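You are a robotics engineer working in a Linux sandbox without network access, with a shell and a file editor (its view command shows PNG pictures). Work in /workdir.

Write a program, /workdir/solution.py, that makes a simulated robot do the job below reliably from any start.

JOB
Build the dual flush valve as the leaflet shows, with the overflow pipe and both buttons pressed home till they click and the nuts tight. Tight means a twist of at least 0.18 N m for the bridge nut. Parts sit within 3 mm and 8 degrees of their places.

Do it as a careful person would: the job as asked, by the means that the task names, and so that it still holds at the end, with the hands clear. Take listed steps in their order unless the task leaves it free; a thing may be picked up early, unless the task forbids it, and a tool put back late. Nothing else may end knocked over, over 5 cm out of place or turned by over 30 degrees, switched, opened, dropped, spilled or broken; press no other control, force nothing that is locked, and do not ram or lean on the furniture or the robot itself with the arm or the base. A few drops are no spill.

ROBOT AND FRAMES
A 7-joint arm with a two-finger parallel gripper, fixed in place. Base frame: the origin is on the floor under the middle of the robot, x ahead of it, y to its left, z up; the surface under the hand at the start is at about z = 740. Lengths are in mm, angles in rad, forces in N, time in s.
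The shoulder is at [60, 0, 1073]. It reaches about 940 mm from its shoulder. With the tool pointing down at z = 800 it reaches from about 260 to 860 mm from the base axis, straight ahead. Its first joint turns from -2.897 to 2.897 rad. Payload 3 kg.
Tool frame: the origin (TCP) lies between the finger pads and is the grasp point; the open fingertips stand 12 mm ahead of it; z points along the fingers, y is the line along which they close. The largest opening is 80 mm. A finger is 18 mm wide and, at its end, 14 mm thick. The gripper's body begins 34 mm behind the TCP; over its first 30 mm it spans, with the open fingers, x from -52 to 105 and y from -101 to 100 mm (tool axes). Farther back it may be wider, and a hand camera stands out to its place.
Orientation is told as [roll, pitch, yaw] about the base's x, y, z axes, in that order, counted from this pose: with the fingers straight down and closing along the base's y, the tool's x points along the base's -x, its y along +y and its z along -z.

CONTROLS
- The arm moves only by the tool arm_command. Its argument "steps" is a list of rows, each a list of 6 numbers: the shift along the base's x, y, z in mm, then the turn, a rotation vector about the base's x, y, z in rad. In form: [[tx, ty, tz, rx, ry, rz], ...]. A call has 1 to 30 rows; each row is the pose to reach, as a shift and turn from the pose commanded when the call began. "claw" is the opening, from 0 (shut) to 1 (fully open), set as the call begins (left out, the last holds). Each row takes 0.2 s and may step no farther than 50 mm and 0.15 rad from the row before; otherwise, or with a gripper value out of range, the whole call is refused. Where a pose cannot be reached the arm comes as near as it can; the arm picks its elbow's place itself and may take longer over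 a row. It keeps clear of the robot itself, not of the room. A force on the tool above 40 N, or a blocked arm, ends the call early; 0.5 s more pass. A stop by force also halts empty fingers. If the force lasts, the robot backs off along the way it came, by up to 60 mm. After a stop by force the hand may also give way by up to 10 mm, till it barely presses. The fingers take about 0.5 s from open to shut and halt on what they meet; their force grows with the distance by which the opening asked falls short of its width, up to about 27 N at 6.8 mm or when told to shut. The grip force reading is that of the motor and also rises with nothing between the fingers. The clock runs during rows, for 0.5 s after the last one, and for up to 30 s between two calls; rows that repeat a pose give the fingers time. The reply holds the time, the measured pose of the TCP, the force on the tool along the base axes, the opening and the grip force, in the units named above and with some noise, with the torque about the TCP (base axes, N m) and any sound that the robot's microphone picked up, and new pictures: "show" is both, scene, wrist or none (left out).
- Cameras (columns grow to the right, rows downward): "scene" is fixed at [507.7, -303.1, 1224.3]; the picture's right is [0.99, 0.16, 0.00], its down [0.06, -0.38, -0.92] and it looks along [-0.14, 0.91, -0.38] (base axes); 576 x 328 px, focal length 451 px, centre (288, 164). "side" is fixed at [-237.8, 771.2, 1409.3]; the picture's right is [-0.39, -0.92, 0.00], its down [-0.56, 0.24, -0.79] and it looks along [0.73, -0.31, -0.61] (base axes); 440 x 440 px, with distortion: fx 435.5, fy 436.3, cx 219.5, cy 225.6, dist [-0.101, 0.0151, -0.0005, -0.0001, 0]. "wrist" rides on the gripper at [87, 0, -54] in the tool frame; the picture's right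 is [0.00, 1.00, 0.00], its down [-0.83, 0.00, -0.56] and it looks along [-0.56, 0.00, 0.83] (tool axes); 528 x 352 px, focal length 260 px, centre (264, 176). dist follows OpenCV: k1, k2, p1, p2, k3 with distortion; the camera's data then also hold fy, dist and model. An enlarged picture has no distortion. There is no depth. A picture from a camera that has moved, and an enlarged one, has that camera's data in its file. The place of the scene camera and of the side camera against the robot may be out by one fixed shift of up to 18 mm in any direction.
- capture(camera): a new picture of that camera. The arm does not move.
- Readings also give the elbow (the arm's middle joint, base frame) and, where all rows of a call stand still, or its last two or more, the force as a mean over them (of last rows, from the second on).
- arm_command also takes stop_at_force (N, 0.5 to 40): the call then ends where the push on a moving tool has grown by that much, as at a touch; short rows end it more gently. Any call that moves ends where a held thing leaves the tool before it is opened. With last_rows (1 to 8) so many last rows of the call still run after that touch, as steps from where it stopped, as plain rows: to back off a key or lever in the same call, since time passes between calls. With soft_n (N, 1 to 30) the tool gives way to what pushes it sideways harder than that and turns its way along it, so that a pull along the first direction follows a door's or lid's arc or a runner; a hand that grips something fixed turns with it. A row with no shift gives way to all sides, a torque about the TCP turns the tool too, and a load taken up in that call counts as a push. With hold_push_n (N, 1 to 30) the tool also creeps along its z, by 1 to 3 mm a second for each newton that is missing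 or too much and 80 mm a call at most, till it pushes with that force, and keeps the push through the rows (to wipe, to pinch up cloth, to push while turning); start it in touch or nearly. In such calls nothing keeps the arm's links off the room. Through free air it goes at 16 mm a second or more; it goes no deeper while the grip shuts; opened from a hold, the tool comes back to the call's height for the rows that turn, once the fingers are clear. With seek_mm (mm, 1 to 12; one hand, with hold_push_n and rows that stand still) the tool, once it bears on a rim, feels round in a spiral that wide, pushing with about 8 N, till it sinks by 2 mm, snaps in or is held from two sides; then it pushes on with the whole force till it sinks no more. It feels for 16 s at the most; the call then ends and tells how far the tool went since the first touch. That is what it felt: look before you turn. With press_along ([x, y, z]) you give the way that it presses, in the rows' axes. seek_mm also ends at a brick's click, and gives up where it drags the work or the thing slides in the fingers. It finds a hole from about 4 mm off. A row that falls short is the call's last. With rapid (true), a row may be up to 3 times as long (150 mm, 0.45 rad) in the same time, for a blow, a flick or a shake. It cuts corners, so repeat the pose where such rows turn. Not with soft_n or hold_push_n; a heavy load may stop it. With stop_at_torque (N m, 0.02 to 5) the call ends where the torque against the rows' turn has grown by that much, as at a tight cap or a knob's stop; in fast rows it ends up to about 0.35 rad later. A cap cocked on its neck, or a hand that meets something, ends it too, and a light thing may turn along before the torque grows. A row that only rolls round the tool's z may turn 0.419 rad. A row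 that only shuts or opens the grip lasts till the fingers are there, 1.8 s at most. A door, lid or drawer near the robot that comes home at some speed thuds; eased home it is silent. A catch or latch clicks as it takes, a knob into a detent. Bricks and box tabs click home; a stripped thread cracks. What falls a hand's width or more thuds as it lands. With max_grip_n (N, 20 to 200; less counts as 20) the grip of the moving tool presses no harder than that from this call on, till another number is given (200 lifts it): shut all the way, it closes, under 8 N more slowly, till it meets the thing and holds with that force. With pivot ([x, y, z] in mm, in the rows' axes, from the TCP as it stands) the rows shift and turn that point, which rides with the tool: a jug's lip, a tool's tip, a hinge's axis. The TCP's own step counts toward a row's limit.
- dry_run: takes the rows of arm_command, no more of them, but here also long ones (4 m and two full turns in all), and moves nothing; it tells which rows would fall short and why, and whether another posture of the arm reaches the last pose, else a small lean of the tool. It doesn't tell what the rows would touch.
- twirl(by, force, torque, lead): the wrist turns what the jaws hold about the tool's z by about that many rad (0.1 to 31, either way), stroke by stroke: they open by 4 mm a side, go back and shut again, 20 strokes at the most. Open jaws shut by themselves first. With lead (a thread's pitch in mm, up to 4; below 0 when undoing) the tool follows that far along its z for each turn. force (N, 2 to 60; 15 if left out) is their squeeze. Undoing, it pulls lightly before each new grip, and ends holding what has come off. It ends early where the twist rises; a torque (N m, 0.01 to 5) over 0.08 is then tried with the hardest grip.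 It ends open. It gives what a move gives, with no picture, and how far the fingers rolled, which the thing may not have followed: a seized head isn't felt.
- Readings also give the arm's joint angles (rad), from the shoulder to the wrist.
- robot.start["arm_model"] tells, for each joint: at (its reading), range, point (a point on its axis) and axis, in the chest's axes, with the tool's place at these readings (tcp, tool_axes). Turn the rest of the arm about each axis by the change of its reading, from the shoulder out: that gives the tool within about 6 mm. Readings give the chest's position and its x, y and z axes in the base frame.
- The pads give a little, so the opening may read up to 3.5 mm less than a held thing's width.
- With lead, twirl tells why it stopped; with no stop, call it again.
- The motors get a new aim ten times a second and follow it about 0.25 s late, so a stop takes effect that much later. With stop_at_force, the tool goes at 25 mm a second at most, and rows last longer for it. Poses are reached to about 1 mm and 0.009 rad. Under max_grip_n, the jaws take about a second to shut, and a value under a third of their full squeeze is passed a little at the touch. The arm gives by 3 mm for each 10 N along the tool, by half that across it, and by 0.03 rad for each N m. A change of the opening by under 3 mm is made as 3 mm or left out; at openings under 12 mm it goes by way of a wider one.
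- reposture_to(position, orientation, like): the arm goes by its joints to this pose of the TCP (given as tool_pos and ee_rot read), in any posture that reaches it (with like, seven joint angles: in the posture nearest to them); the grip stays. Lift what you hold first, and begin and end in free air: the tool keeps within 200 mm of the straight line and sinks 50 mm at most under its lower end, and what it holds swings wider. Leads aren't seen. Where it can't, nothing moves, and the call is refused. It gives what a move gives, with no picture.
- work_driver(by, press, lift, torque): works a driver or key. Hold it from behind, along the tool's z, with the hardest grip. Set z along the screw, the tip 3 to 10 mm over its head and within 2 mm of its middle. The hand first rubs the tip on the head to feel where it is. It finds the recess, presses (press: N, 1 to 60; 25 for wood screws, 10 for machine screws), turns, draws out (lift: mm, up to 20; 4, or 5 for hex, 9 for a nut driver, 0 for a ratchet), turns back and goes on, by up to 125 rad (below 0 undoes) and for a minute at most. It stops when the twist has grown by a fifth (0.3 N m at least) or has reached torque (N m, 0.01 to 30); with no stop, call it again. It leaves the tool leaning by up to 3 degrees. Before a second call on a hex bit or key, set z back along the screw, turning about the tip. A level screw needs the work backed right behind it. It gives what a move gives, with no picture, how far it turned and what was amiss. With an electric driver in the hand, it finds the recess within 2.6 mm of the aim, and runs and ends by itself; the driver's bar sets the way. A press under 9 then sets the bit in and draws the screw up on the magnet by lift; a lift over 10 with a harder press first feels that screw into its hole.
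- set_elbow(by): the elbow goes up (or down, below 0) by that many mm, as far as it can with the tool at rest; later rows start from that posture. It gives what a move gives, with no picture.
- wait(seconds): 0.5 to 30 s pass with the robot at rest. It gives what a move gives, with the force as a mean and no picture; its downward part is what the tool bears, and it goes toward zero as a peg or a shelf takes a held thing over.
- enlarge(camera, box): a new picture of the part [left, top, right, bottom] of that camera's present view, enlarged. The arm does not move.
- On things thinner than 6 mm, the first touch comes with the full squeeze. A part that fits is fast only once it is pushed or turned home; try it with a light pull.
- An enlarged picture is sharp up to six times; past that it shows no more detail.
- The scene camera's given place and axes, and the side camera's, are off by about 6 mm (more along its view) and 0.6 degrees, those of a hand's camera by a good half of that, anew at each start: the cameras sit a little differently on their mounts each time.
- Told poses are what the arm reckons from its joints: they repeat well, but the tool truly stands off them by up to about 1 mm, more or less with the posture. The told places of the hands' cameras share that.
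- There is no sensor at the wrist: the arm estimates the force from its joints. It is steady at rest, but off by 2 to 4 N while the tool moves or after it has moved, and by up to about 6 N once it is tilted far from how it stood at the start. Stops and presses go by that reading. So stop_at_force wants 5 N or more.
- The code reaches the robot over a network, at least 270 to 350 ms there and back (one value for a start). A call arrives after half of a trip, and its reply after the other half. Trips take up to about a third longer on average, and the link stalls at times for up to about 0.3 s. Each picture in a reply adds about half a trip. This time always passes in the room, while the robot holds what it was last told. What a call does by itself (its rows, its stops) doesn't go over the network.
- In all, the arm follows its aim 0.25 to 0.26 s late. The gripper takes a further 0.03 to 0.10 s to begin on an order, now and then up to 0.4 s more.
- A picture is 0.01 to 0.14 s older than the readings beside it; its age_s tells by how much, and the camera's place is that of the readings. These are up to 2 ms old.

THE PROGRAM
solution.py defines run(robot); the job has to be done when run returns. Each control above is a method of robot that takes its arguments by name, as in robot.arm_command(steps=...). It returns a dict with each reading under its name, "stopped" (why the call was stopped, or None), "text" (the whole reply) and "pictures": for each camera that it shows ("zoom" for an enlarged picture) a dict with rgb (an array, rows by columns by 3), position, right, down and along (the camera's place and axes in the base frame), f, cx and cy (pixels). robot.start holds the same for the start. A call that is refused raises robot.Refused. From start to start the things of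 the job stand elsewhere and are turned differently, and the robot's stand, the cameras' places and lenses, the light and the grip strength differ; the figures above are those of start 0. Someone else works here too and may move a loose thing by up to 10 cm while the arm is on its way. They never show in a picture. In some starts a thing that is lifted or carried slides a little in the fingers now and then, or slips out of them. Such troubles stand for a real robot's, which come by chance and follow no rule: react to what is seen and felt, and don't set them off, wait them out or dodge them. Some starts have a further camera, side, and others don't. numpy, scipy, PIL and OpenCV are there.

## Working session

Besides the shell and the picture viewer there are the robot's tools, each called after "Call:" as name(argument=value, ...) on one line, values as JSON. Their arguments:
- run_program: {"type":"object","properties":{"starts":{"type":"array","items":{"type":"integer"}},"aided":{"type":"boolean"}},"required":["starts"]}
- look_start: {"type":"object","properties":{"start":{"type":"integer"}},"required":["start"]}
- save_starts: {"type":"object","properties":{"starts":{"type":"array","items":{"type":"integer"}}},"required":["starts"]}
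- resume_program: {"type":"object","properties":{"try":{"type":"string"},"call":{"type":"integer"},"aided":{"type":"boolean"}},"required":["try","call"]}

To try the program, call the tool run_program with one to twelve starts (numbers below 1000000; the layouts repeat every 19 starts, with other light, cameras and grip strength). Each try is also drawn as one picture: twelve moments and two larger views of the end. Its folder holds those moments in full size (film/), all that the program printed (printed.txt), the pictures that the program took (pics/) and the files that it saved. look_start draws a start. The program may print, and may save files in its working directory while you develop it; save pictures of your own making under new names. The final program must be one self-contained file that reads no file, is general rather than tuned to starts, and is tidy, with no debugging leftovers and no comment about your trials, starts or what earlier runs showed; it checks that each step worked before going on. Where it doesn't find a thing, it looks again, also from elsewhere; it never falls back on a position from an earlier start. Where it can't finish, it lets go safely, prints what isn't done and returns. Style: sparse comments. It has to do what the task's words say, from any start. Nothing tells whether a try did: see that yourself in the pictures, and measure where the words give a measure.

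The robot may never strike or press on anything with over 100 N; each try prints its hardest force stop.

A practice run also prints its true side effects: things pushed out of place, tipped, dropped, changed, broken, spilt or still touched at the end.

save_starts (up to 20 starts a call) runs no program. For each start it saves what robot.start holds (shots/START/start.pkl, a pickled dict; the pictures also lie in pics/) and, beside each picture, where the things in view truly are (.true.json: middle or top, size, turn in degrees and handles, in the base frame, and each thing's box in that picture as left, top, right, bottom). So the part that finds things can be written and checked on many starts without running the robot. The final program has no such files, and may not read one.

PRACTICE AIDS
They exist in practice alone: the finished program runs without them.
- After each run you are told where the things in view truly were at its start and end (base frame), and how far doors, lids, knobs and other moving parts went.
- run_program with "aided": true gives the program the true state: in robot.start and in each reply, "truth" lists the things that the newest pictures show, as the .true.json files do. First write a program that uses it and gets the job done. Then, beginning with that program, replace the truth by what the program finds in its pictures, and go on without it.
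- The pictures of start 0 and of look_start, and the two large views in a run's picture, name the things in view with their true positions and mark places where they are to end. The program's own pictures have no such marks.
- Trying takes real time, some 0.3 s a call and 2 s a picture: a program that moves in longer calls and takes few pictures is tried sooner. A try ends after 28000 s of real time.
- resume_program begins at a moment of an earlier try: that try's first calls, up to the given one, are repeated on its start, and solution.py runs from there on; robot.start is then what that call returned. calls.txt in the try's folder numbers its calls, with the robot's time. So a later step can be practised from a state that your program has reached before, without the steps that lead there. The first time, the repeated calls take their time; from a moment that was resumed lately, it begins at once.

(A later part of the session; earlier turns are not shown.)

```bash
cd /workdir/dev; cat p0_head.py p1_shapes.py p2_vision.py
```

```text
"""Builds the dual flush valve. Lengths are in mm, angles in rad, forces in N."""
from contextlib import suppress
from dataclasses import dataclass
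from functools import cache
from itertools import product

import cv2
import numpy as np
from scipy.spatial.transform import Rotation

X, Y, Z = np.eye(3)
DEG = np.pi / 180


def vec(*v):
    return np.array(v, float)


def norm(v):
    return float(np.linalg.norm(v))


def unit(v):
    return v / max(norm(v), 1e-9)


def turn(w):
    return cv2.Rodrigues(np.asarray(w, float))[0]


def turn_of(R):
    return Rotation.from_matrix(R).as_rotvec()


def angle(a, b):
    return float(np.arctan2(norm(np.cross(a, b)), a @ b))


def swing(a, b):
    """The shortest turn that takes direction a to direction b."""
    n = np.cross(a, b)
    if norm(n) < 1e-8:
        n = np.cross(a, X if abs(a[0]) < 0.9 else Y)
    return unit(n) * angle(a, b)


def level(v):
    return v * vec(1, 1, 0)


def heading(a):
    return vec(np.cos(a), np.sin(a), 0)


def grid(half, step, e1=X, e2=Y):
    t = np.arange(-int(half / step), int(half / step) + 1) * step
    return (t[:, None, None] * e1 + t[None, :, None] * e2).reshape(-1, 3)


@dataclass
class Pose:
    p: np.ndarray
    R: np.ndarray

    def out(self, P):
        return np.asarray(P, float) @ self.R.T + self.p

    def into(self, P):
        return (np.asarray(P, float) - self.p) @ self.R

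    def __mul__(self, other):
        return Pose(self.out(other.p), self.R @ other.R)

    def inverse(self):
        return Pose(-self.p @ self.R, self.R.T)

    def moved(self, d):
        return Pose(self.p + d, self.R)

    def turned(self, w, about):
        T = turn(w)
        return Pose(about + T @ (self.p - about), T @ self.R)

    @property
    def axis(self):
        return self.R[:, 2]


def at(x, y, z, yaw=0.0):
    return Pose(vec(x, y, z), turn(Z * yaw))


# ---------------------------------------------------------------- shapes

class Lathe:
    """A solid of revolution; a third number in a profile point weighs its rim as an edge."""

    CELL = 0.2

    def __init__(self, profile, x=0.0, y=0.0):
        self.origin = vec(x, y, 0)
        self.rz = np.array([p[:2] for p in profile], float)
        self.radius = self.rz[:, 0].max()
        self.lo = self.origin + vec(-self.radius, -self.radius, self.rz[:, 1].min())
        self.hi = self.origin + vec(self.radius, self.radius, self.rz[:, 1].max())
        cells = np.round((self.rz - [0, self.lo[2] - 1]) / self.CELL).astype(np.int32)
        solid = np.zeros(cells.max(0)[::-1] + 6, np.uint8)
        self.solid = cv2.erode(cv2.fillPoly(solid, [cells], 1), np.ones((3, 3))) > 0
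        self.rims = [(p[0], p[1], p[2] if len(p) > 2 else 1) for p in profile if p[0] > 0]
        walls = [(a, b) for a, b in zip(self.rz, self.rz[1:]) if b[1] > a[1]]
        self.walls = walls
        self.drums = np.array([(max(a[0], b[0]), a[1], b[1]) for a, b in walls])

    def inside(self, P):
        P = P - self.origin
        i = np.clip((P[..., 2] - self.lo[2] + 1) / self.CELL + 0.5, 0, self.solid.shape[0] - 1)
        j = np.minimum(np.hypot(P[..., 0], P[..., 1]) / self.CELL + 0.5, self.solid.shape[1] - 1)
        return self.solid[i.astype(int), j.astype(int)]

    def distance(self, P):
        P = P - self.origin
        r, z0, z1 = self.drums.T
        dr = np.hypot(P[:, 0], P[:, 1])[:, None] - r
        dz = np.maximum(z0 - P[:, 2:], P[:, 2:] - z1)
        return (np.hypot(dr.clip(0), dz.clip(0)) + np.maximum(dr, dz).clip(None, 0)).min(1)

    def ring(self, r, z, gap):
        n = max(12, int(2 * np.pi * r / gap))
        a = np.arange(n) * 2 * np.pi / n
        return np.c_[r * np.cos(a), r * np.sin(a), np.full(n, z)] + self.origin

    def skin(self, gap):
        rings = [self.ring(*(a + t * (b - a)), gap) for a, b in self.walls
                 for t in np.linspace(0, 1, 2 + int((b[1] - a[1]) / gap))]
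        return np.vstack(rings)

    def hulls(self):
        return [np.vstack([self.ring(r + 1.5, z, 6) for z in (z0 - 1.5, z1 + 1.5)]) for r, z0, z1 in self.drums]

    def edges(self, eye, gap):
        rows = []
        for r, z, weight in self.rims:
            if weight:
                P = self.ring(r, z, gap)
                rows.append(np.c_[P, np.cross(Z, P - self.origin) / r, np.full(len(P), weight)])
        e = eye - self.origin
        for (r0, z0), (r1, z1) in self.walls:
            k = (r0 + (r1 - r0) / (z1 - z0) * (e[2] - z0)) / max(np.hypot(e[0], e[1]), 1e-6)
            if abs(k) < 1 and z1 - z0 > 2.5:
                for side in (1, -1):
                    out = heading(np.arctan2(e[1], e[0]) + side * np.arccos(k))
                    ends = self.origin + r0 * out + z0 * Z, self.origin + r1 * out + z1 * Z
                    rows.append(line_samples(*ends, gap))
        return np.vstack(rows)


class Box:
    def __init__(self, xs, ys, zs):
        self.lo, self.hi = np.sort(np.array([xs, ys, zs], float), 1).T
        self.corners = np.array(list(product(*zip(self.lo, self.hi))))

    def inside(self, P):
        return ((P > self.lo + 0.2) & (P < self.hi - 0.2)).all(-1)

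    def distance(self, P):
        d = np.maximum(self.lo - P, P - self.hi)
        return np.linalg.norm(d.clip(0), axis=1) + d.max(1).clip(None, 0)

    def skin(self, gap):
        axes = [np.linspace(a, b, 2 + int((b - a) / gap)) for a, b in zip(self.lo, self.hi)]
        P = np.stack(np.meshgrid(*axes), -1).reshape(-1, 3)
        return P[~self.inside(P)]

    def hulls(self):
        return [self.corners + 2 * np.sign(self.corners - self.corners.mean(0))]

    def edges(self, eye, gap):
        c = self.corners
        return np.vstack([line_samples(c[i], c[i | k], gap)
                          for i in range(8) for k in (1, 2, 4) if not i & k])


class Hole(Lathe):
    """The rim of a hole in a level face."""

    def __init__(self, r, x, y, z):
        super().__init__([(r, z, 2)], x, y)

    def distance(self, P):
        return np.full(len(P), np.inf)

    def skin(self, gap):
        return np.zeros((0, 3))


def line_samples(a, b, gap):
    n = max(1, round(norm(b - a) / gap))
    t = (np.arange(n)[:, None] + 0.5) / n
    return np.c_[a + t * (b - a), np.tile(unit(b - a), (n, 1)), np.ones(n)]


RAY_STEPS = np.r_[np.arange(0.5, 6, 0.5), np.arange(6, 30, 1.5), np.arange(30, 200, 4)]


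class Shape:
    def __init__(self, *pieces, gap=2.5):
        self.pieces, self.gap = pieces, gap
        self.lo = np.min([p.lo for p in pieces], 0)
        self.hi = np.max([p.hi for p in pieces], 0)
        self.middle = (self.lo + self.hi) / 2
        self.reach = norm(self.hi - self.lo) / 2
        self.round = len(pieces) == 1 and isinstance(pieces[0], Lathe)
        self.points = np.vstack([p.skin(max(gap, self.reach / 12)) for p in pieces])
        self.known_edges = {}

    def distance(self, P):
        return np.min([p.distance(P) for p in self.pieces], 0)

    def hides(self, P, eye):
        """Which of the points this shape hides from the eye, all in its own frame."""
        d = eye - P
        d /= np.linalg.norm(d, axis=1)[:, None]
        start = (((self.middle - P) * d).sum(1) - self.reach).clip(0)
        steps = RAY_STEPS[RAY_STEPS < 2 * self.reach]
        Q = P[:, None] + (start[:, None] + steps)[..., None] * d[:, None]
        return np.any([p.inside(Q).any(1) for p in self.pieces], 0)

    def seen_edges(self, eye):
        E = np.vstack([p.edges(eye, self.gap) for p in self.pieces])
        return E[~self.hides(E[:, :3], eye)]

    def edges(self, eye):
        """Points, tangents and weights of the edges that show from the eye."""
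        d = eye - self.middle
        rise, spin = np.arctan2(d[2], np.hypot(d[0], d[1])), np.arctan2(d[1], d[0])
        step = 0.04 if self.round else 0.2 if isinstance(self.pieces[0], Box) else 0.06
        key = round(rise / step), 0 if self.round else round(spin / step), round(np.log(norm(d)) / 0.2)
        if key not in self.known_edges:
            way = np.cos(key[0] * step) * heading(key[1] * step) + np.sin(key[0] * step) * Z
            self.known_edges[key] = self.seen_edges(self.middle + np.exp(key[2] * 0.2) * way)
        E, T = self.known_edges[key], turn(-Z * spin * self.round)
        return E[:, :3] @ T, E[:, 3:6] @ T, E[:, 6]


@dataclass
class Body:
    shape: Shape
    pose: Pose

    @property
    def centre(self):
        return self.pose.out(self.shape.middle)

    @property
    def points(self):
        return self.pose.out(self.shape.points)

    def distance(self, P):
        return self.shape.distance(self.pose.into(P))

    def hides(self, P, eye):
        return self.shape.hides(self.pose.into(P), self.pose.into(eye))

    def edges(self, eye):
        P, T, weight = self.shape.edges(self.pose.into(eye))
        return self.pose.out(P), T @ self.pose.R.T, weight


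def centred(shape, centre, R):
    return Body(shape, Pose(centre - R @ shape.middle, R))


# The jig's frame: origin on the board under the stem, x along the bridge, y to the pipe's socket.
POST_X, POST_SHOULDER, POST_TOP = 56.0, 134.3, 165.0
STEM_TOP, SEAT_TOP, BASE_TOP = 100.0, 29.5, 14.6
SOCKET_Y, SOCKET_TOP = 52.0, 33.6
TABLE_TOP = -9.0
POST = [(0, BASE_TOP), (11, BASE_TOP), (11, 21.5), (7, 21.5, 0.5), (7, POST_SHOULDER),
        (3.9, POST_SHOULDER, 0.3), (3.9, 164, 0), (3, POST_TOP), (0, POST_TOP)]
STAND = Shape(
    Lathe([(0, BASE_TOP), (33.9, BASE_TOP), (33.9, 19.5), (22.65, 19.5, 0.3), (22.65, SEAT_TOP),
           (4.95, SEAT_TOP, 0.5), (4.95, 97, 0), (3.1, STEM_TOP), (0, STEM_TOP)]),
    Lathe(POST, POST_X), Lathe(POST, -POST_X),
    Lathe([(12.3, BASE_TOP, 0), (16.5, BASE_TOP), (16.5, SOCKET_TOP), (12.3, SOCKET_TOP)], 0, SOCKET_Y))
BASE = Box((-80, 80), (-53, 77), (0, BASE_TOP))
WHOLE_STAND = Shape(*STAND.pieces, BASE, gap=5)
ORIGIN = at(0, 0, 0)
# The stand is loose: this is where it was last seen.
VALVE = Body(WHOLE_STAND, ORIGIN)
BOARD = Box((-320, 320), (-194.5, 85.5), (TABLE_TOP, 0))
BLOCK = Box((135, 215), (26, 54), (0, 28))
PEG = Lathe([(0, 0), (9, 0), (9, 10), (4.5, 10), (4.5, 18), (0, 18)], -140, 30.4)
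SEAL_REST = at(*PEG.origin[:2], 10)
LEAFLET = Shape(Box((-210, 210), (0, 297), (-6, 0)), gap=6)
LEAFLET_LEAN = 60 * DEG
ROD_X, BRIDGE_TOP = 17.0, POST_SHOULDER + 12


def turned_part(*profile, gap=2.0):
    return Shape(Lathe(profile), gap=gap)


def collar(r, h):
    return turned_part((11.5, 0), (r, 0), (r, h - 1.7, 0.5), (r - 1.45, h, 0.5), (11.5, h))


def button(r):
    return turned_part((4.3, 0), (r, 0), (r, 8.3, 0.7), (r - 1.5, 9.5, 0), (r - 1.5, 10.5, 0), (r, 11.8, 0.7),
                       (r - 2, 14), (0, 14), (0, 8), (4.3, 8, 0), gap=1.5)


SEAL = turned_part((5.25, 0, 0.3), (25.9, 0), (25.9, 5, 0.5), (5.25, 5))
TUBE = turned_part((5.45, 0), (21, 0), (21, 4.6), (11, 4.6, 0.3), (11, 77, 0.5), (9.5, 80, 0.5), (5.45, 80, 2))
PIPE = turned_part((8.7, 0), (11.8, 0), (11.8, 102.5, 0.5), (11, 105), (8.7, 105))
NUT = turned_part((4.4, 0), (7.5, 0), (7.5, 4.2, 0.2), (13.5, 4.2), (13.5, 15), (4.4, 15), gap=1.5)
ROD = turned_part((0, 0), (2.5, 0), (3.95, 2.3, 0.2), (3.95, 26, 0.2), (7.9, 26), (7.9, 47.7), (3.9, 47.7, 0.2),
                  (3.9, 54.5, 0.3), (2.7, 56, 0.5), (0, 56), gap=1.5)
BRIDGE = Shape(Box((-72, 72), (-16, 16), (0, 12)), *[Hole(4.45, x, 0, z) for z in (0, 12)
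                                                      for x in (-POST_X, -ROD_X, ROD_X, POST_X)])


@dataclass(eq=False)
class Part:
    """The pads bear on the band, girth apart, with the TCP at grip.
    seat is its pose on the stand, tip the top of what guides it there: the part onto, or the stand.
    Once fitted it is on that guide, lift above its seat; locked means clicked home or tight."""

    name: str
    shape: Shape
    colour: str
    girth: float
    band: tuple
    grip: float
    seat: Pose
    tip: float
    onto: "Part" = None
    pose: Pose = None
    fitted: bool = False
    lift: float = 0.0
    locked: bool = False
    done: bool = False

    @property
    def clicks(self):
        return self.shape is PIPE or self.colour == "chrome"

    @property
    def proud(self):
        """How high it rests above its seat till it is pressed or screwed home."""
        return 8.0 if self.shape is NUT else 3.0 * self.clicks

    @property
    def place(self):
        return VALVE.pose * self.seat

    @property
    def body(self):
        return Body(self.shape, self.place.moved(Z * self.lift) if self.fitted else self.pose)


def kit():
    """The parts in the leaflet's order."""
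    flange, tube_top = SEAT_TOP + 10.5, SEAT_TOP + 85.5
    rod_foot, rod_top = BRIDGE_TOP - 26, BRIDGE_TOP + 30
    tube = Part("lift tube", TUBE, "white", 22, (20, 77), 68, at(0, 0, SEAT_TOP + 5.5), STEM_TOP)
    bridge = Part("valve bridge", BRIDGE, "grey", 32, (0, 12), 13, at(0, 0, POST_SHOULDER), POST_TOP)
    green, blue = (Part(f"{colour} push rod", ROD, colour, 16, (26, 48), 43, at(x, 0, rod_foot), BRIDGE_TOP, bridge)
                   for colour, x in (("green", -ROD_X), ("blue", ROD_X)))
    return [
        Part("flush seal", SEAL, "black", 52, (0, 5), 8, at(0, 0, SEAT_TOP), STEM_TOP),
        tube,
        Part("ballast ring", collar(19, 11), "gold", 38, (0, 9), 13, at(0, 0, flange), tube_top, tube),
        Part("large float", collar(25, 26), "blue", 50, (0, 24), 25, at(0, 0, flange + 11.2), tube_top, tube),
        Part("small float", collar(21, 20), "green", 42, (0, 18), 18, at(0, 0, flange + 37.4), tube_top, tube),
        Part("overflow pipe", PIPE, "grey", 24, (35, 102), 88, at(0, SOCKET_Y, BASE_TOP + 1.5), SOCKET_TOP),
        bridge,
        Part("left bridge nut", NUT, "black", 27, (4, 15), 15, at(-POST_X, 0, BRIDGE_TOP), POST_TOP),
        Part("right bridge nut", NUT, "black", 27, (4, 15), 15, at(POST_X, 0, BRIDGE_TOP), POST_TOP),
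        green,
        blue,
        Part("small button", button(11), "chrome", 22, (0, 12), 14, at(-ROD_X, 0, rod_top - 7.4), rod_top, green),
        Part("large button", button(15), "chrome", 30, (0, 12), 14, at(ROD_X, 0, rod_top - 7.4), rod_top, blue)]


def fingers(width):
    steps = (9, 14, -7, 12), (10.5, 20, -15, -7), (10.5, 26, -34, -15)
    return [Box((-x, x), (side * width / 2, side * (width / 2 + y)), z) for side in (1, -1) for x, y, *z in steps]


def floor(P):
    """The height of what lies under each point."""
    z = np.where(np.hypot(P[..., 0] - PEG.origin[0], P[..., 1] - PEG.origin[1]) < PEG.radius, 10.0, TABLE_TOP)
    for box, Q in (BOARD, P), (BASE, VALVE.pose.into(P)), (BLOCK, P):
        x, y = Q[..., 0], Q[..., 1]
        over = (x > box.lo[0]) & (x < box.hi[0]) & (y > box.lo[1]) & (y < box.hi[1])
        z = np.maximum(z, np.where(over, box.hi[2], TABLE_TOP))
    return z


def resting(shape, R, spots):
    """Where the middle of the shape, turned by R, comes to rest over each spot."""
    P = (shape.points - shape.middle) @ R.T
    P = P[P[:, 2] < P[:, 2].min() + 12]
    P = P[np.argsort(P[:, 2])][::1 + len(P) // 40]
    return np.c_[spots[:, :2], (floor(P + spots[:, None]) - P[:, 2]).max(1)]
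# ---------------------------------------------------------------- vision

BINS = 8
CAMERA_PLAY = vec(4, 4, 4, 0.006, 0.006, 0.006)


class View:
    """A picture of the hand camera in a frame; mount is the estimated error of the camera's told place."""

    def __init__(self, picture, frame, mount, blind=()):
        self.rgb = picture["rgb"]
        self.size = np.array(self.rgb.shape[1::-1])
        self.f = picture["f"]
        self.c = vec(picture["cx"], picture["cy"]) - 0.5
        u, _, vt = np.linalg.svd(np.array([picture[k] for k in ("right", "down", "along")]))
        self.told = frame.into(picture["position"]), u @ vt @ frame.R
        self.set_mount(mount)
        self.free = np.ones(self.rgb.shape[:2], np.uint8)
        for corners in blind:
            cv2.fillConvexPoly(self.free, cv2.convexHull(self.pixel(corners).astype(np.int32)), 0)
        self.cache = {}

    def set_mount(self, mount):
        self.eye = self.told[0] + mount[:3] @ self.told[1]
        self.axes = turn(mount[3:]).T @ self.told[1]

    def pixel(self, P):
        q = (P - self.eye) @ self.axes.T
        return self.f * q[..., :2] / np.maximum(q[..., 2:], 1) + self.c

    def on_plane(self, uv, z):
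        ray = np.append((uv - self.c) / self.f, 1) @ self.axes
        return self.eye + ray * (z - self.eye[2]) / min(ray[2], -1e-3)

    def scale(self, P):
        return self.f / max((P - self.eye) @ self.axes[2], 1)

    def shows(self, P, margin=2):
        uv = self.pixel(P)
        ok = ((uv > margin) & (uv < self.size - 1 - margin)).all(-1)
        j, i = np.clip(uv, 0, self.size - 1).astype(int).T
        return ok & (self.free[i, j] > 0)

    def outline(self, body):
        P, T, weight = body.edges(self.eye)
        uv = self.pixel(P)
        t = self.pixel(P + 0.1 * T) - uv
        t /= np.linalg.norm(t, axis=1)[:, None] + 1e-9
        return P, uv, np.c_[-t[:, 1], t[:, 0]], weight

    def slopes(self, shrink=1.0):
        if ("slopes", shrink) not in self.cache:
            image = self.rgb.astype(np.float32)
            if shrink > 1:
                image = cv2.resize(image, None, fx=1 / shrink, fy=1 / shrink, interpolation=cv2.INTER_AREA)
            image = cv2.GaussianBlur(image, (0, 0), 0.9 if shrink < 1.5 else 0.7)
            self.cache["slopes", shrink] = cv2.Sobel(image, -1, 1, 0) / 8, cv2.Sobel(image, -1, 0, 1) / 8
        return self.cache["slopes", shrink]

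    def responses(self, shrink):
        """For each direction, how near each pixel is to an edge that faces that way."""
        if ("responses", shrink) not in self.cache:
            gx, gy = self.slopes(shrink)
            xx, yy, xy = (gx * gx).sum(2), (gy * gy).sum(2), (gx * gy).sum(2)
            way = 0.5 * np.arctan2(2 * xy, xx - yy)
            size = np.sqrt(np.hypot(xx - yy, 2 * xy))
            v, u = np.indices(size.shape, np.float32)
            du, dv = np.cos(way), np.sin(way)
            sides = [cv2.remap(size, u + k * du, v + k * dv, cv2.INTER_LINEAR,
                               borderMode=cv2.BORDER_REPLICATE) for k in (-1, 1, -3, 3)]
            crest = (size >= sides[0]) & (size >= sides[1])
            sharp = (size - 0.8 * np.minimum(sides[2], sides[3]) - 2 * np.median(size)).clip(0)
            strength = crest * sharp / (sharp + 3)
            maps = []
            for k in range(BINS):
                m = (strength * np.cos(way - k * np.pi / BINS) ** 8).astype(np.float32)
                near = cv2.dilate(m, np.ones((3, 3)))
                maps.append(np.maximum.reduce([m, 0.8 * near, 0.35 * cv2.dilate(near, np.ones((3, 3)))]))
            self.cache["responses", shrink] = np.array(maps)
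        return self.cache["responses", shrink]

    def match(self, uv, normals, span):
        """Offsets along the normals to the likeliest edges, and their strengths."""
        s = np.arange(-span - 1, span + 2)
        xy = (uv[:, None] + s[:, None] * normals[:, None]).astype(np.float32)
        gx, gy = (cv2.remap(g, xy[..., 0], xy[..., 1], cv2.INTER_LINEAR) for g in self.slopes())
        nx, ny = normals[:, None, :1], normals[:, None, 1:]
        across = np.linalg.norm(gx * nx + gy * ny, axis=2)
        along = np.linalg.norm(gy * nx - gx * ny, axis=2)
        m = across[:, 1:-1]
        peak = (m >= across[:, :-2]) & (m >= across[:, 2:]) & (m > 2.5 * along[:, 1:-1]) & (m > 2.5)
        merit = peak * m / (m + 10) * np.exp(-0.5 * (s[1:-1] / (0.6 * span)) ** 2)
        i, k = np.arange(len(uv)), merit.argmax(1)
        a, b, c = across[i, k], across[i, k + 1], across[i, k + 2]
        offset = s[k + 1] + np.clip(0.5 * (a - c) / np.minimum(a - 2 * b + c, -1e-3), -0.5, 0.5)
        return offset, (merit[i, k] > 0) * b / (b + 8)


def gather(maps, layer, uv, shifts):
    """The maps' values at each point under each shift; 0 outside."""
    h, w = maps.shape[1:]
    uv, shifts = np.rint(uv).astype(np.int32), np.rint(shifts).astype(np.int32)
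    u, v = uv[:, 0] + shifts[:, :1], uv[:, 1] + shifts[:, 1:]
    inside = (u >= 0) & (u < w) & (v >= 0) & (v < h)
    return maps.take(layer * (h * w) + v * w + u, mode="clip") * inside


def unhidden(view, P, screens):
    ok = view.shows(P)
    for screen in screens:
        if ok.any():
            ok[ok] = ~screen.hides(P[ok], view.eye)
    return ok


def edge_scores(view, body, shifts, tolerance, screens=None):
    """How well the body's edges lie on the picture's, for each shift of the body."""
    centre = body.centre
    shrink = 2 ** max(0.0, round(2 * np.log2(tolerance * view.scale(centre))) / 2)
    P, uv, normals, weight = view.outline(body)
    if screens is not None:
        weight = weight * unhidden(view, P, screens)
    layer = np.rint(np.arctan2(normals[:, 1], normals[:, 0]) * BINS / np.pi).astype(np.int32) % BINS
    moves = view.pixel(centre + shifts) - view.pixel(centre)
    values = gather(view.responses(shrink), layer, (uv + 0.5) / shrink - 0.5, moves / shrink)
    return values @ (weight / (weight.sum() + 2)).astype(np.float32)


def refine(views, body, play, spans=(1.5, 1.0, 0.7, 0.5), screens=(), mount=None, guesses=None):
    """Draws the body onto the pictures' edges. play: rows of the shifts and turns that it may make
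    (one sigma each). With mount, that is fitted too. guesses: where each view shows the body."""
    n = len(play)
    sigma = np.r_[np.ones(n), CAMERA_PLAY if mount is not None else []]
    x = np.r_[np.zeros(n), mount if mount is not None else []]
    start = body

    def apply():
        move = x[:n] @ play
        if mount is not None:
            for view in views:
                view.set_mount(x[n:])
        return Body(start.shape, start.pose.turned(move[3:], start.centre).moved(move[:3]))

    for span in spans:
        terms = []
        for k, view in enumerate(views):
            P, uv, normals, weight = view.outline(body)
            ok = unhidden(view, P, screens)
            if ok.sum() < 5:
                continue
            P, uv, normals, weight = P[ok], uv[ok], normals[ok], weight[ok]
            pixels = max(2, round(span * view.scale(body.centre)))
            if guesses is not None:
                offset = normals @ (guesses[k] - view.pixel(body.centre))
            else:
                offset, strength = view.match(uv, normals, pixels)
                weight = weight * strength
            terms.append((view, body.pose.into(P), uv + offset[:, None] * normals, normals, weight, pixels / 4))
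        for _ in range(4):
            H, g = np.diag(sigma ** -2), -x / sigma ** 2
            for view, local, target, normals, weight, soft in terms:
                P = body.pose.out(local)
                q = (P - view.eye) @ view.axes.T
                error = ((target - view.pixel(P)) * normals).sum(1)
                a = np.c_[normals, -(normals * q[:, :2]).sum(1) / q[:, 2]] * view.f / q[:, 2:]
                pull = a @ view.axes
                J = np.c_[pull, np.cross(P - body.centre, pull)] @ play.T
                if mount is not None:
                    J = np.c_[J, -a, -np.cross(q, a)]
                w = weight / (1 + (error / soft) ** 2) / (4 * soft ** 2)
                H, g = H + J.T @ (J * w[:, None]), g + J.T @ (w * error)
            x = x + np.linalg.solve(H, g)
            body = apply()
    if mount is not None:
        mount[:] = x[n:]
    return body


def play(shift=(0, 0, 0), tilt=0.0, yaw=0.0):
    rows = np.diag(np.r_[shift, tilt, tilt, yaw])
    return rows[rows.any(1)]


def agreement(view, body, screens=(), within=0.4):
    """The share of the body's shown edges that the picture bears out, and the share that it shows."""
    P, uv, normals, weight = view.outline(body)
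    ok = unhidden(view, P, screens)
    if ok.sum() < 5:
        return 0.0, 0.0
    limit = max(1.0, within * view.scale(body.centre))
    offset, strength = view.match(uv[ok], normals[ok], int(limit + 1.5))
    good = np.minimum(2.5 * strength, 1) * (abs(offset) < limit)
    return float(good @ weight[ok] / weight[ok].sum()), float(weight[ok].sum() / weight.sum())


def find_stand(view, height):
    """The stand's rough pose: its dark base and white seat propose places, its edges decide."""
    cell, half = 2.5, 36
    t = np.arange(-240, 240) * cell
    P = view.on_plane(view.size * vec(0.5, 0.35), height + BASE_TOP) + t[None, :, None] * X + t[:, None, None] * Y
    uv = view.pixel(P).astype(np.float32)
    grey = cv2.remap(cv2.cvtColor(view.rgb, cv2.COLOR_RGB2GRAY), uv[..., 0], uv[..., 1], cv2.INTER_LINEAR)
    Q = grid(half * cell, cell, Y, X).reshape(2 * half + 1, 2 * half + 1, 3)
    proposals = []
    for yaw in np.arange(0, 180, 5) * DEG:
        x, y, _ = np.moveaxis(Q @ turn(Z * yaw), -1, 0)
        pattern = np.where((abs(x) < 80) & (abs(y) < 60), 60, 150)
        pattern[(np.hypot(x, y) < 34) | (np.hypot(abs(x) - POST_X, y) < 11)] = 210
        likeness = cv2.matchTemplate(grey, pattern.astype(np.uint8), cv2.TM_CCOEFF_NORMED)
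        for _ in range(2):
            _, score, _, (j, i) = cv2.minMaxLoc(likeness)
            proposals.append((score, P[i + half, j + half] - Z * BASE_TOP, yaw))
            cv2.circle(likeness, (j, i), half, 0, -1)
    best = 0.0, None
    shifts = grid(14, 2)
    for _, p, yaw in sorted(proposals, key=lambda c: -c[0])[:12]:
        for flip in (0, np.pi):
            stand = Body(WHOLE_STAND, Pose(p, turn(Z * (yaw + flip))))
            scores = edge_scores(view, stand, shifts, 2.5)
            if scores.max() > best[0]:
                best = scores.max(), stand.pose.moved(shifts[scores.argmax()])
    return best


def calibrate(views, jig, mount):
    """Fits the stand and the camera's mount together; returns the stand's pose and the agreement."""
    stand = Body(STAND, jig)
    free = play((10, 10, 6), yaw=0.1)
    for half, step in ((20, 2.0), (6, 1.0)):
        guesses = []
        for view in views:
            shifts = grid(half, step, *view.axes[:2])
            best = shifts[edge_scores(view, stand, shifts, step).argmax()]
            guesses.append(view.pixel(stand.centre + best))
        stand = refine(views, stand, free, (8,), mount=mount, guesses=guesses)
        stand = refine(views, stand, free, (3, 2, 1.2), mount=mount)
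    stand = refine(views, stand, free, (1, 0.7, 0.7), mount=mount)
    return stand.pose, min(agreement(view, stand)[0] for view in views)


TILES = (0, 0, 264, 176), (264, 0, 528, 176), (0, 110, 264, 286), (264, 110, 528, 286)


def stitched(whole, tiles):
    """One picture from the doubled tiles, each brought to the exposure of the whole."""
    rgb = np.zeros((2 * TILES[-1][3], 2 * TILES[-1][2], 3), np.uint8)
    for (left, top, right, bottom), tile in zip(TILES, tiles):
        gain = whole["rgb"][top:bottom, left:right].mean((0, 1)) / tile["rgb"].mean((0, 1))
        rgb[2 * top:2 * bottom, 2 * left:2 * right] = (tile["rgb"] * gain).clip(0, 255)
    return dict(tiles[0], rgb=rgb)
```

```bash
cd /workdir/dev; cat p3_find.py p4_arm.py
```

```text
# ---------------------------------------------------------------- finding the parts

# Log red/green, blue/green and brightness against the board's: the middle and the spread.
COLOURS = {"black": ((-0.03, 0.07, -1.0), (0.12, 0.14, 0.5)), "grey": ((-0.04, 0.07, -0.4), (0.12, 0.12, 0.6)),
           "white": ((-0.02, 0.03, 0.1), (0.12, 0.12, 0.6)), "chrome": ((-0.03, 0.06, 0.0), (0.2, 0.2, 0.7)),
           "gold": ((0.18, -0.78, 0.0), (0.2, 0.4, 0.9)), "blue": ((-0.42, 0.55, -0.65), (0.25, 0.25, 0.7)),
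           "green": ((-0.65, -0.42, -0.2), (0.32, 0.25, 0.8))}
CELL = 40
CELLS = [vec(x, y, 0) for x in np.arange(-340, 341, CELL) for y in np.arange(-215, 186, CELL)]
SURE, LIKELY = 0.55, 0.4


def enough_for(part):
    """The belief needed in a part: chance likenesses are rarer for long ones."""
    return 0.42 if part.shape.reach > 45 else 0.52


def tones(view):
    if "tones" not in view.cache:
        r, g, b = np.moveaxis(np.log(cv2.blur(view.rgb, (3, 3)).astype(np.float32) + 8), -1, 0)
        view.cache["tones"] = np.dstack([r - g, b - g, g])
    return view.cache["tones"]


def board_tone(view):
    P = grid(320, 10)
    P = P[(floor(P) == 0) & view.shows(P)]
    j, i = view.pixel(P).astype(int).T
    return np.median(tones(view)[i, j], 0)


def likeness(view, colour):
    if colour not in view.cache:
        middle, spread = np.array(COLOURS[colour], np.float32)
        off = np.nansum(((tones(view) - view.white - middle) / spread) ** 2, 2)
        view.cache[colour] = (np.exp(-0.5 * off ** 2) * view.free).astype(np.float32)
    return view.cache[colour]


def colour_scores(view, body, colour, shifts, screens=()):
    """Whether the body's picture has its colour, from 0.1 to 1, for each shift of the body."""
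    centre = body.centre
    P = body.pose.out(body.shape.points[::1 + len(body.shape.points) // 29])
    P = P + 0.2 * (centre - P)
    P = P[unhidden(view, P, screens)]
    moves = view.pixel(centre + shifts) - view.pixel(centre)
    share = gather(likeness(view, colour)[None], 0, view.pixel(P), moves).sum(1) / (len(P) + 1)
    return np.minimum(1, 0.1 + 1.8 * share)


def attitudes(shape, tilts):
    if not shape.round:
        return [turn(Z * a) for a in np.arange(0, 180, 4) * DEG] if 0 in tilts else []
    turns = []
    for tilt in np.array(tilts) * DEG:
        n = 1 + int(np.sin(tilt) * max(14, 0.8 * shape.reach))
        turns += [turn(tilt * heading(2 * np.pi * k / n)) for k in range(n)]
    return turns


def best_match(views, part, R, spots, tolerance):
    """The best of the spots for the part resting in this attitude, by the two views that suit it best."""
    centres = resting(part.shape, R, spots)
    body = centred(part.shape, centres.mean(0), R)
    shifts = centres - body.centre
    scores = [edge_scores(view, body, shifts, tolerance) * colour_scores(view, body, part.colour, shifts)
              for view in views]
    scores = np.sort(scores, 0)[-2:].mean(0)
    return float(scores.max()), centred(part.shape, centres[scores.argmax()], R)


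def belief(views, part, body, screens):
    """How well the views that show it bear this body out, from 0 to 1."""
    total, seen = 0.0, 0.1
    for view in views:
        share, shown = agreement(view, body, screens)
        total += shown * share * colour_scores(view, body, part.colour, np.zeros((1, 3)), screens)[0]
        seen += shown
    return total / seen


def settle(views, part, body, screens, spans=(2.5, 1.5, 1.0, 0.6)):
    """Refines a guess; one that stands upright stays so."""
    if body.pose.axis[2] > 0.9999:
        free = play((3, 3, 0.2), yaw=0 if part.shape.round else 0.05)
    else:
        free = play((3, 3, 1.5), 0.15, 0.15)
    body = refine(views, body, free, spans, screens)
    return belief(views, part, body, screens), body


def near(bodies, point, views, within):
    """The bodies that may stand between the views and the point."""
    rays = np.vstack([point + unit(v.eye - point) * np.arange(0, 300, 10)[:, None] for v in views])
    return [b for b in bodies if b.distance(rays).min() < within]


def on_level(body):
    return np.ptp(floor(body.centre + 1.2 * (body.points - body.centre))) == 0


def identify(views, part, seed, screens, half=12):
    """The part's likeliest pose near the seed, in any attitude, with the belief in it."""
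    screens = near(screens, seed.centre, views, seed.shape.reach)
    spots = seed.centre + grid(half, 2)
    flat = turn(swing(seed.pose.axis, Z * np.sign(seed.pose.axis[2] + 0.5))) @ seed.pose.R
    flat = flat if flat[2, 2] > 0 else flat @ turn(np.pi * X)
    best = settle(views, part, best_match(views, part, flat, spots, 1.5)[1], screens)
    if best[0] > SURE and on_level(best[1]):
        return best
    if part.shape.round:
        turns = attitudes(part.shape, (18, 33, 48, 65, 80, 90, 100, 180))
    else:
        turns = [flat @ turn(w) for w in (0.2 * X, -0.2 * X, 0.07 * Y, -0.07 * Y)]
    guesses = sorted((best_match(views, part, R, spots, 2) for R in turns), key=lambda g: -g[0])
    fits = [settle(views, part, body, screens) for _, body in guesses[:6]]
    for _, body in sorted(fits, key=lambda fit: -fit[0])[:2 * part.shape.round]:
        # A fit may be right but for being end for end, or stuck at a slightly wrong lean.
        R = body.pose.R
        for T in [turn(np.pi * R[:, 0])] + [turn(0.2 * side * R[:, k]) for side in (1, -1) for k in (0, 1)]:
            fits.append(settle(views, part, centred(part.shape, body.centre, T @ R), screens))
        fits.append(settle(views, part, fits[-5][1], screens))
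    for _ in range(3):
        fits.append(settle(views, part, max(fits, key=lambda fit: fit[0])[1], screens))
    for score, body in fits:
        score *= 0.95 if body.pose.axis[2] > -0.9 else 0.88
        if score > best[0] and body.pose.axis[2] < np.cos(3 * DEG):
            best = score, body
    return best


def overlaps(body, others):
    P = body.points
    return any(norm(other.centre - body.centre) < other.shape.reach + body.shape.reach
               and np.mean(other.distance(P) < -1.5) > 0.05 for other in others)


def unexplained(view, known):
    """The picture's edges, less those of the board and of the known bodies."""
    edgy = cv2.resize((view.responses(2.0).max(0) > 0.3).astype(np.uint8), view.size) * view.free
    for body in known:
        for piece in body.shape.pieces:
            for P in piece.hulls():
                cv2.fillConvexPoly(edgy, cv2.convexHull(view.pixel(body.pose.out(P)).astype(np.int32)), 0)
    rim = view.pixel(BOARD.edges(view.eye, 2)[:, :3]).astype(np.int32)
    cv2.polylines(edgy, rim[:, None].repeat(2, 1), False, 0, 7)
    return cv2.morphologyEx(edgy, cv2.MORPH_OPEN, np.ones((4, 4)))


def candidates(views, part, tilts, known):
    """Rough poses of the part anywhere in the work area, the likeliest first."""
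    marks = [(unexplained(view, known) * (likeness(view, part.colour) > 0.5))[None] for view in views]
    turns = attitudes(part.shape, tilts)
    seeds = []
    for cell in CELLS:
        spots = cell + grid(CELL / 2, 3.3)
        P = spots + Z * (floor(cell) + min(part.shape.middle[2], 12))
        shown = [view for view, mark in zip(views, marks)
                 if gather(mark, 0, view.pixel(P), np.zeros((1, 2))).mean() > 0.02]
        if len(shown) > 1:
            seeds += [best_match(shown, part, R, spots, 3) for R in turns]
    found = []
    for score, seed in sorted(seeds, key=lambda s: -s[0])[:200]:
        if score > 0.12 and all(norm(seed.centre - b.centre) > 15 for _, b in found) and not overlaps(seed, known):
            found.append((score, seed))
    return found[:4]


def find_leaflet(views):
    """The leaflet's pose: white inside its outline, the blue table outside."""
    t = np.linspace(-1, 1, 30)[:, None]
    rim = np.vstack([vec(210, 0, 0) * t, vec(210, 75, 0) + 70 * Y * t, vec(-210, 75, 0) + 70 * Y * t])
    outward = np.repeat([-Y, X, -X], 30, 0)
    best = -1, None
    for half, step, fan in (150, 6, np.arange(-30, 31, 2)), (8, 1, np.arange(-2, 2.1, 0.4)):
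        start = best[1] or Pose(vec(0, 150, TABLE_TOP + 5), turn(X * LEAFLET_LEAN))
        shifts = grid(half, step)
        for yaw in fan * DEG:
            pose = start.turned(Z * yaw, start.p)
            score = np.zeros(len(shifts))
            for view in views:
                if "paper" not in view.cache:
                    tone = tones(view) - view.white
                    table = (abs(tone[..., 0] + 0.21) < 0.1) & (abs(tone[..., 1] - 0.19) < 0.11)
                    paper = (abs(tone[..., :2]) < 0.09).all(2) & (tone[..., 2] > -0.3)
                    view.cache["paper"] = np.array([paper, table]) * (view.free > 0)
                gap = outward * (1 + 0.7 * step)
                inner, outer = (view.pixel(pose.out(rim + k * gap) + shifts[:, None]) for k in (-1, 1))
                hits = [gather(view.cache["paper"], k, uv.reshape(-1, 2), np.zeros((1, 2)))
                        for k, uv in enumerate((inner, outer))]
                score += (hits[0] & hits[1]).reshape(len(shifts), -1).mean(1)
            if score.max() > best[0]:
                best = score.max(), pose.moved(shifts[score.argmax()])
        best = best if step == 1 else (-1, best[1])
    return best


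# ---------------------------------------------------------------- the arm

DOWNWARD = np.diag([-1.0, 1, -1])
LENS = vec(87, 0, -54)
LENS_AXES = np.array([[0, 1, 0], [-0.8274, 0, -0.5617], [-0.5617, 0, 0.8274]])
UPPER_ARM, FOREARM, WRIST_OFFSET, HAND_LENGTH = 326.6, 392.8, 88.0, 207.0
SHOULDER_KINK, ELBOW_KINK = 0.2554, 0.2116
RULED_OUT = 1000.0


def bearing(v):
    return float(np.arctan2(v[1], v[0]))


def hand_attitude(yaw, lean=0.0, towards=0.0):
    """Fingers down and turned by yaw, then leant so that they point a little towards that bearing."""
    return turn(lean * heading(towards - np.pi / 2)) @ turn(Z * yaw) @ DOWNWARD


def posture(tool, shoulder):
    """The joint angles with the elbow straight up, the wrist's distance, the wrist and the elbow."""
    z = tool.axis
    d = tool.p - HAND_LENGTH * z - shoulder
    forearm = unit(unit(level(d)) - 0.6 * Z)
    for _ in range(8):
        across = unit(forearm - (forearm @ z) * z)
        wrist = d - WRIST_OFFSET * across
        out, stretch = unit(level(wrist)), norm(wrist)
        span, rise = min(max(stretch, 150), UPPER_ARM + FOREARM - 0.5), np.arcsin(wrist[2] / stretch)
        slope = rise - np.arccos((FOREARM ** 2 + span ** 2 - UPPER_ARM ** 2) / (2 * FOREARM * span)) - ELBOW_KINK
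        last, forearm = forearm, np.cos(slope) * out + np.sin(slope) * Z
        if last @ forearm > 0.99999:
            break
    upper = rise + np.arccos((UPPER_ARM ** 2 + span ** 2 - FOREARM ** 2) / (2 * UPPER_ARM * span))
    side, bend = np.cross(Z, out), np.cross(forearm, z)
    q2 = np.pi / 2 - upper - SHOULDER_KINK
    q7 = np.arctan2(across @ tool.R[:, 1], -across @ tool.R[:, 0])
    q = vec(bearing(out), q2, 0, np.pi / 2 - slope - q2, np.arctan2(np.cross(side, bend) @ forearm, side @ bend),
            angle(forearm, z), q7 - 2 * np.pi * (q7 > 2.36))
    elbow = UPPER_ARM * (np.cos(upper) * out + np.sin(upper) * Z)
    return q, stretch, shoulder + wrist, shoulder + elbow


def barrier(excess):
    """A cost that rules a thing out once the excess is above 0, yet shows the way back."""
    return RULED_OUT + 30 * excess if excess > 0 else 0.0


def strain(tool, shoulder):
    """How awkward the pose is for the arm."""
    q, stretch, _, _ = posture(tool, shoulder)
    nearest = norm(level(tool.out(LENS) - shoulder))
    wrist = min(max(0.15 - q[5], abs(q[4]) - 1.2), max(0.35 - q[5], abs(q[4]) - 1.9))
    excess = max((stretch - 707) / 3, (310 - nearest) / 5, 20 * max(q[3] - 2.85, wrist, abs(q[6] + 0.8) - 2.7))
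    return (2 * abs(q[6] + 0.5) + 5 * abs(q[4]) + 0.3 * max(0, stretch - 680) + 30 * max(0, 0.4 - q[5])
            + 0.1 * max(0, 380 - nearest) + barrier(excess))


def course(a, b, shoulder, stride=45.0, twist=0.13):
    """Poses from a to b, round the shoulder and within the range of the last joint."""
    def coordinates(pose):
        tilt, d = swing(-Z, pose.axis), pose.p - shoulder
        yaw = bearing((turn(-tilt) @ pose.R @ DOWNWARD)[:, 0])
        return np.r_[norm(level(d)), bearing(d), d[2], tilt, (yaw - bearing(d) + 2.36) % (2 * np.pi)]

    start, change = coordinates(a), coordinates(b) - coordinates(a)
    length = norm(change[:3] * [1, start[0] + max(0, change[0]), 1])
    n = int(np.ceil(max(length / stride, (norm(change[3:6]) + abs(change[6] + change[1])) / twist, 1)))
    poses = []
    for c in start + change * np.arange(1, n + 1)[:, None] / n:
        R = turn(c[3:6]) @ turn(Z * (c[6] + c[1] - 2.36)) @ DOWNWARD
        poses.append(Pose(shoulder + c[0] * heading(c[1]) + c[2] * Z, R))
    return poses


class Arm:
    """The robot in a frame of our choice. aim is the pose last commanded, tool the pose measured."""

    def __init__(self, robot):
        self.robot, self.frame, self.mount = robot, at(0, 0, 0), np.zeros(6)
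        self.shoulder = vec(*robot.start["chest position"]) + robot.start["arm_model"]["point"][0]
        self.white = np.full(3, np.nan)
        self.clicks, self.shut = 0, False
        self.note(robot.start)

    def work_in(self, frame):
        back = frame.inverse()
        self.frame = self.frame * frame
        self.shoulder, self.aim, self.tool = back.out(self.shoulder), back * self.aim, back * self.tool

    def note(self, reply, aim=None):
        self.reply, self.width = reply, reply["width"]
        R = Rotation.from_euler("xyz", reply["ee_rot"]).as_matrix() @ DOWNWARD
        self.tool = self.frame.inverse() * Pose(vec(*reply["tool_pos"]), R)
        self.force = vec(*reply["contact_force"]) @ self.frame.R
        self.clicks += any(sound in str(reply.get("heard")) for sound in ("snap", "click"))
        self.aim = self.tool
        if aim is not None and not reply.get("stopped"):
            shift, twist = self.tool.p - aim.p, turn_of(self.tool.R @ aim.R.T)
            if norm(self.force) > 5:
                self.aim = aim
            elif norm(shift) < 2 and norm(twist) < 0.02:
                self.aim = aim.turned(0.4 * twist, aim.p).moved(0.4 * shift)
        return reply

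    def rows(self, poses):
        return [list(self.frame.R @ (pose.p - self.aim.p)) + list(self.frame.R @ turn_of(pose.R @ self.aim.R.T))
                for pose in poses]

    def move(self, goal, stride=45.0, **options):
        """Returns why the move was stopped, or None."""
        poses = course(self.aim, goal, self.shoulder, stride)
        for k in range(0, len(poses), 30):
            leg = poses[k:k + 30]
            if self.note(self.robot.arm_command(steps=self.rows(leg), **options), leg[-1])["stopped"]:
                break
        return self.reply["stopped"]

    def reach(self, goal):
        """A move in free air that is put right if it ends off the mark."""
        for _ in range(3):
            if self.move(goal) or norm(level(self.tool.p - goal.p)) < 0.4:
                break
        return self.reply["stopped"]

    def push(self, goal, force, stride=3.0, till_click=False):
        """Goes down to the goal step by step, giving way sideways where it meets resistance.
        Returns whether it got there (or heard the click) with no more than that force."""
        line, rest, clicks = goal.p.copy(), self.force[2], self.clicks
        inward = unit(level(self.shoulder - goal.p))
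        for _ in range(60):
            lag = max(0.0, self.tool.p[2] - self.aim.p[2])
            if lag > 1.5:
                line[:2] = self.tool.p[:2]
            line[2] = self.aim.p[2] - min(stride, self.tool.p[2] - goal.p[2] + 0.3)
            # Under an upward force the arm also yields outward.
            self.move(Pose(line + 0.25 * max(0.0, lag - 1) * inward, goal.R))
            if self.tool.p[2] < goal.p[2] + 0.6 or till_click and self.clicks > clicks:
                return True
            if self.reply["stopped"] or self.force[2] - rest > force:
                break
        return False

    def seek(self, force):
        """Feels round for the way in, and follows it down."""
        self.note(self.robot.arm_command(steps=[[0] * 6] * 3, hold_push_n=force, seek_mm=3,
                                         press_along=list(self.frame.R @ -Z)))

    def unload(self):
        if norm(self.tool.p - self.aim.p) > 1.5:
            self.move(self.tool)

    def grip(self, width):
        self.shut = width == 0
        self.note(self.robot.arm_command(steps=[[0] * 6] * 2, claw=min(width / 80, 1)), self.aim)

    def pause(self):
        self.note(self.robot.wait(seconds=1), self.aim)

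    def twirl(self, by, torque):
        """Returns whether the twist rose to that torque."""
        self.shut = False
        reply = self.note(self.robot.twirl(by=by, force=15, torque=torque, lead=float(np.copysign(2, by))))
        return "rose to the torque" in str(reply["stopped"])

    def straighten(self):
        """Brings the elbow back on top if it has wandered; wants free air."""
        q = posture(self.tool, self.shoulder)[0]
        q[0] += bearing(self.frame.R[:, 0])
        if np.abs(q - self.reply["joint angles"]).max() > 0.5:
            with suppress(self.robot.Refused):
                self.note(self.robot.reposture_to(position=list(self.reply["tool_pos"]),
                                                  orientation=list(self.reply["ee_rot"]), like=list(q)))

    def view(self, picture):
        view = View(picture, self.frame, self.mount, [self.tool.out(box.corners) for box in fingers(self.width)])
        view.white = self.white
        return view

    def enlarged(self, box):
        return self.robot.enlarge(camera="wrist", box=[int(edge) for edge in box])["pictures"]["zoom"]

    def look(self, point=None, radius=None):
        """The hand camera's whole view, or that of a ball round the point."""
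        if point is None:
            return self.view(self.enlarged((0, 0, 528, 352)))
        q = turn(self.mount[3:]).T @ (LENS_AXES @ (self.tool.into(point) - LENS) - self.mount[:3])
        half = vec(3, 2) * np.clip(round(130 * radius / q[2]), 15, 88)
        middle = np.clip(np.round(260 * q[:2] / q[2]) + [264, 176], half, [528, 352] - half)
        view = self.view(self.enlarged(np.r_[middle - half, middle + half]))
        view.white = self.white * [1, 1, np.nan]
        return view

    def panorama(self):
        return self.view(stitched(self.enlarged((0, 0, 528, 352)), [self.enlarged(box) for box in TILES]))


def facing(point, R, distance):
    """The tool's pose with the point in the middle of the hand camera's view."""
    return Pose(point - R @ (LENS + distance * LENS_AXES[2]), R)
```

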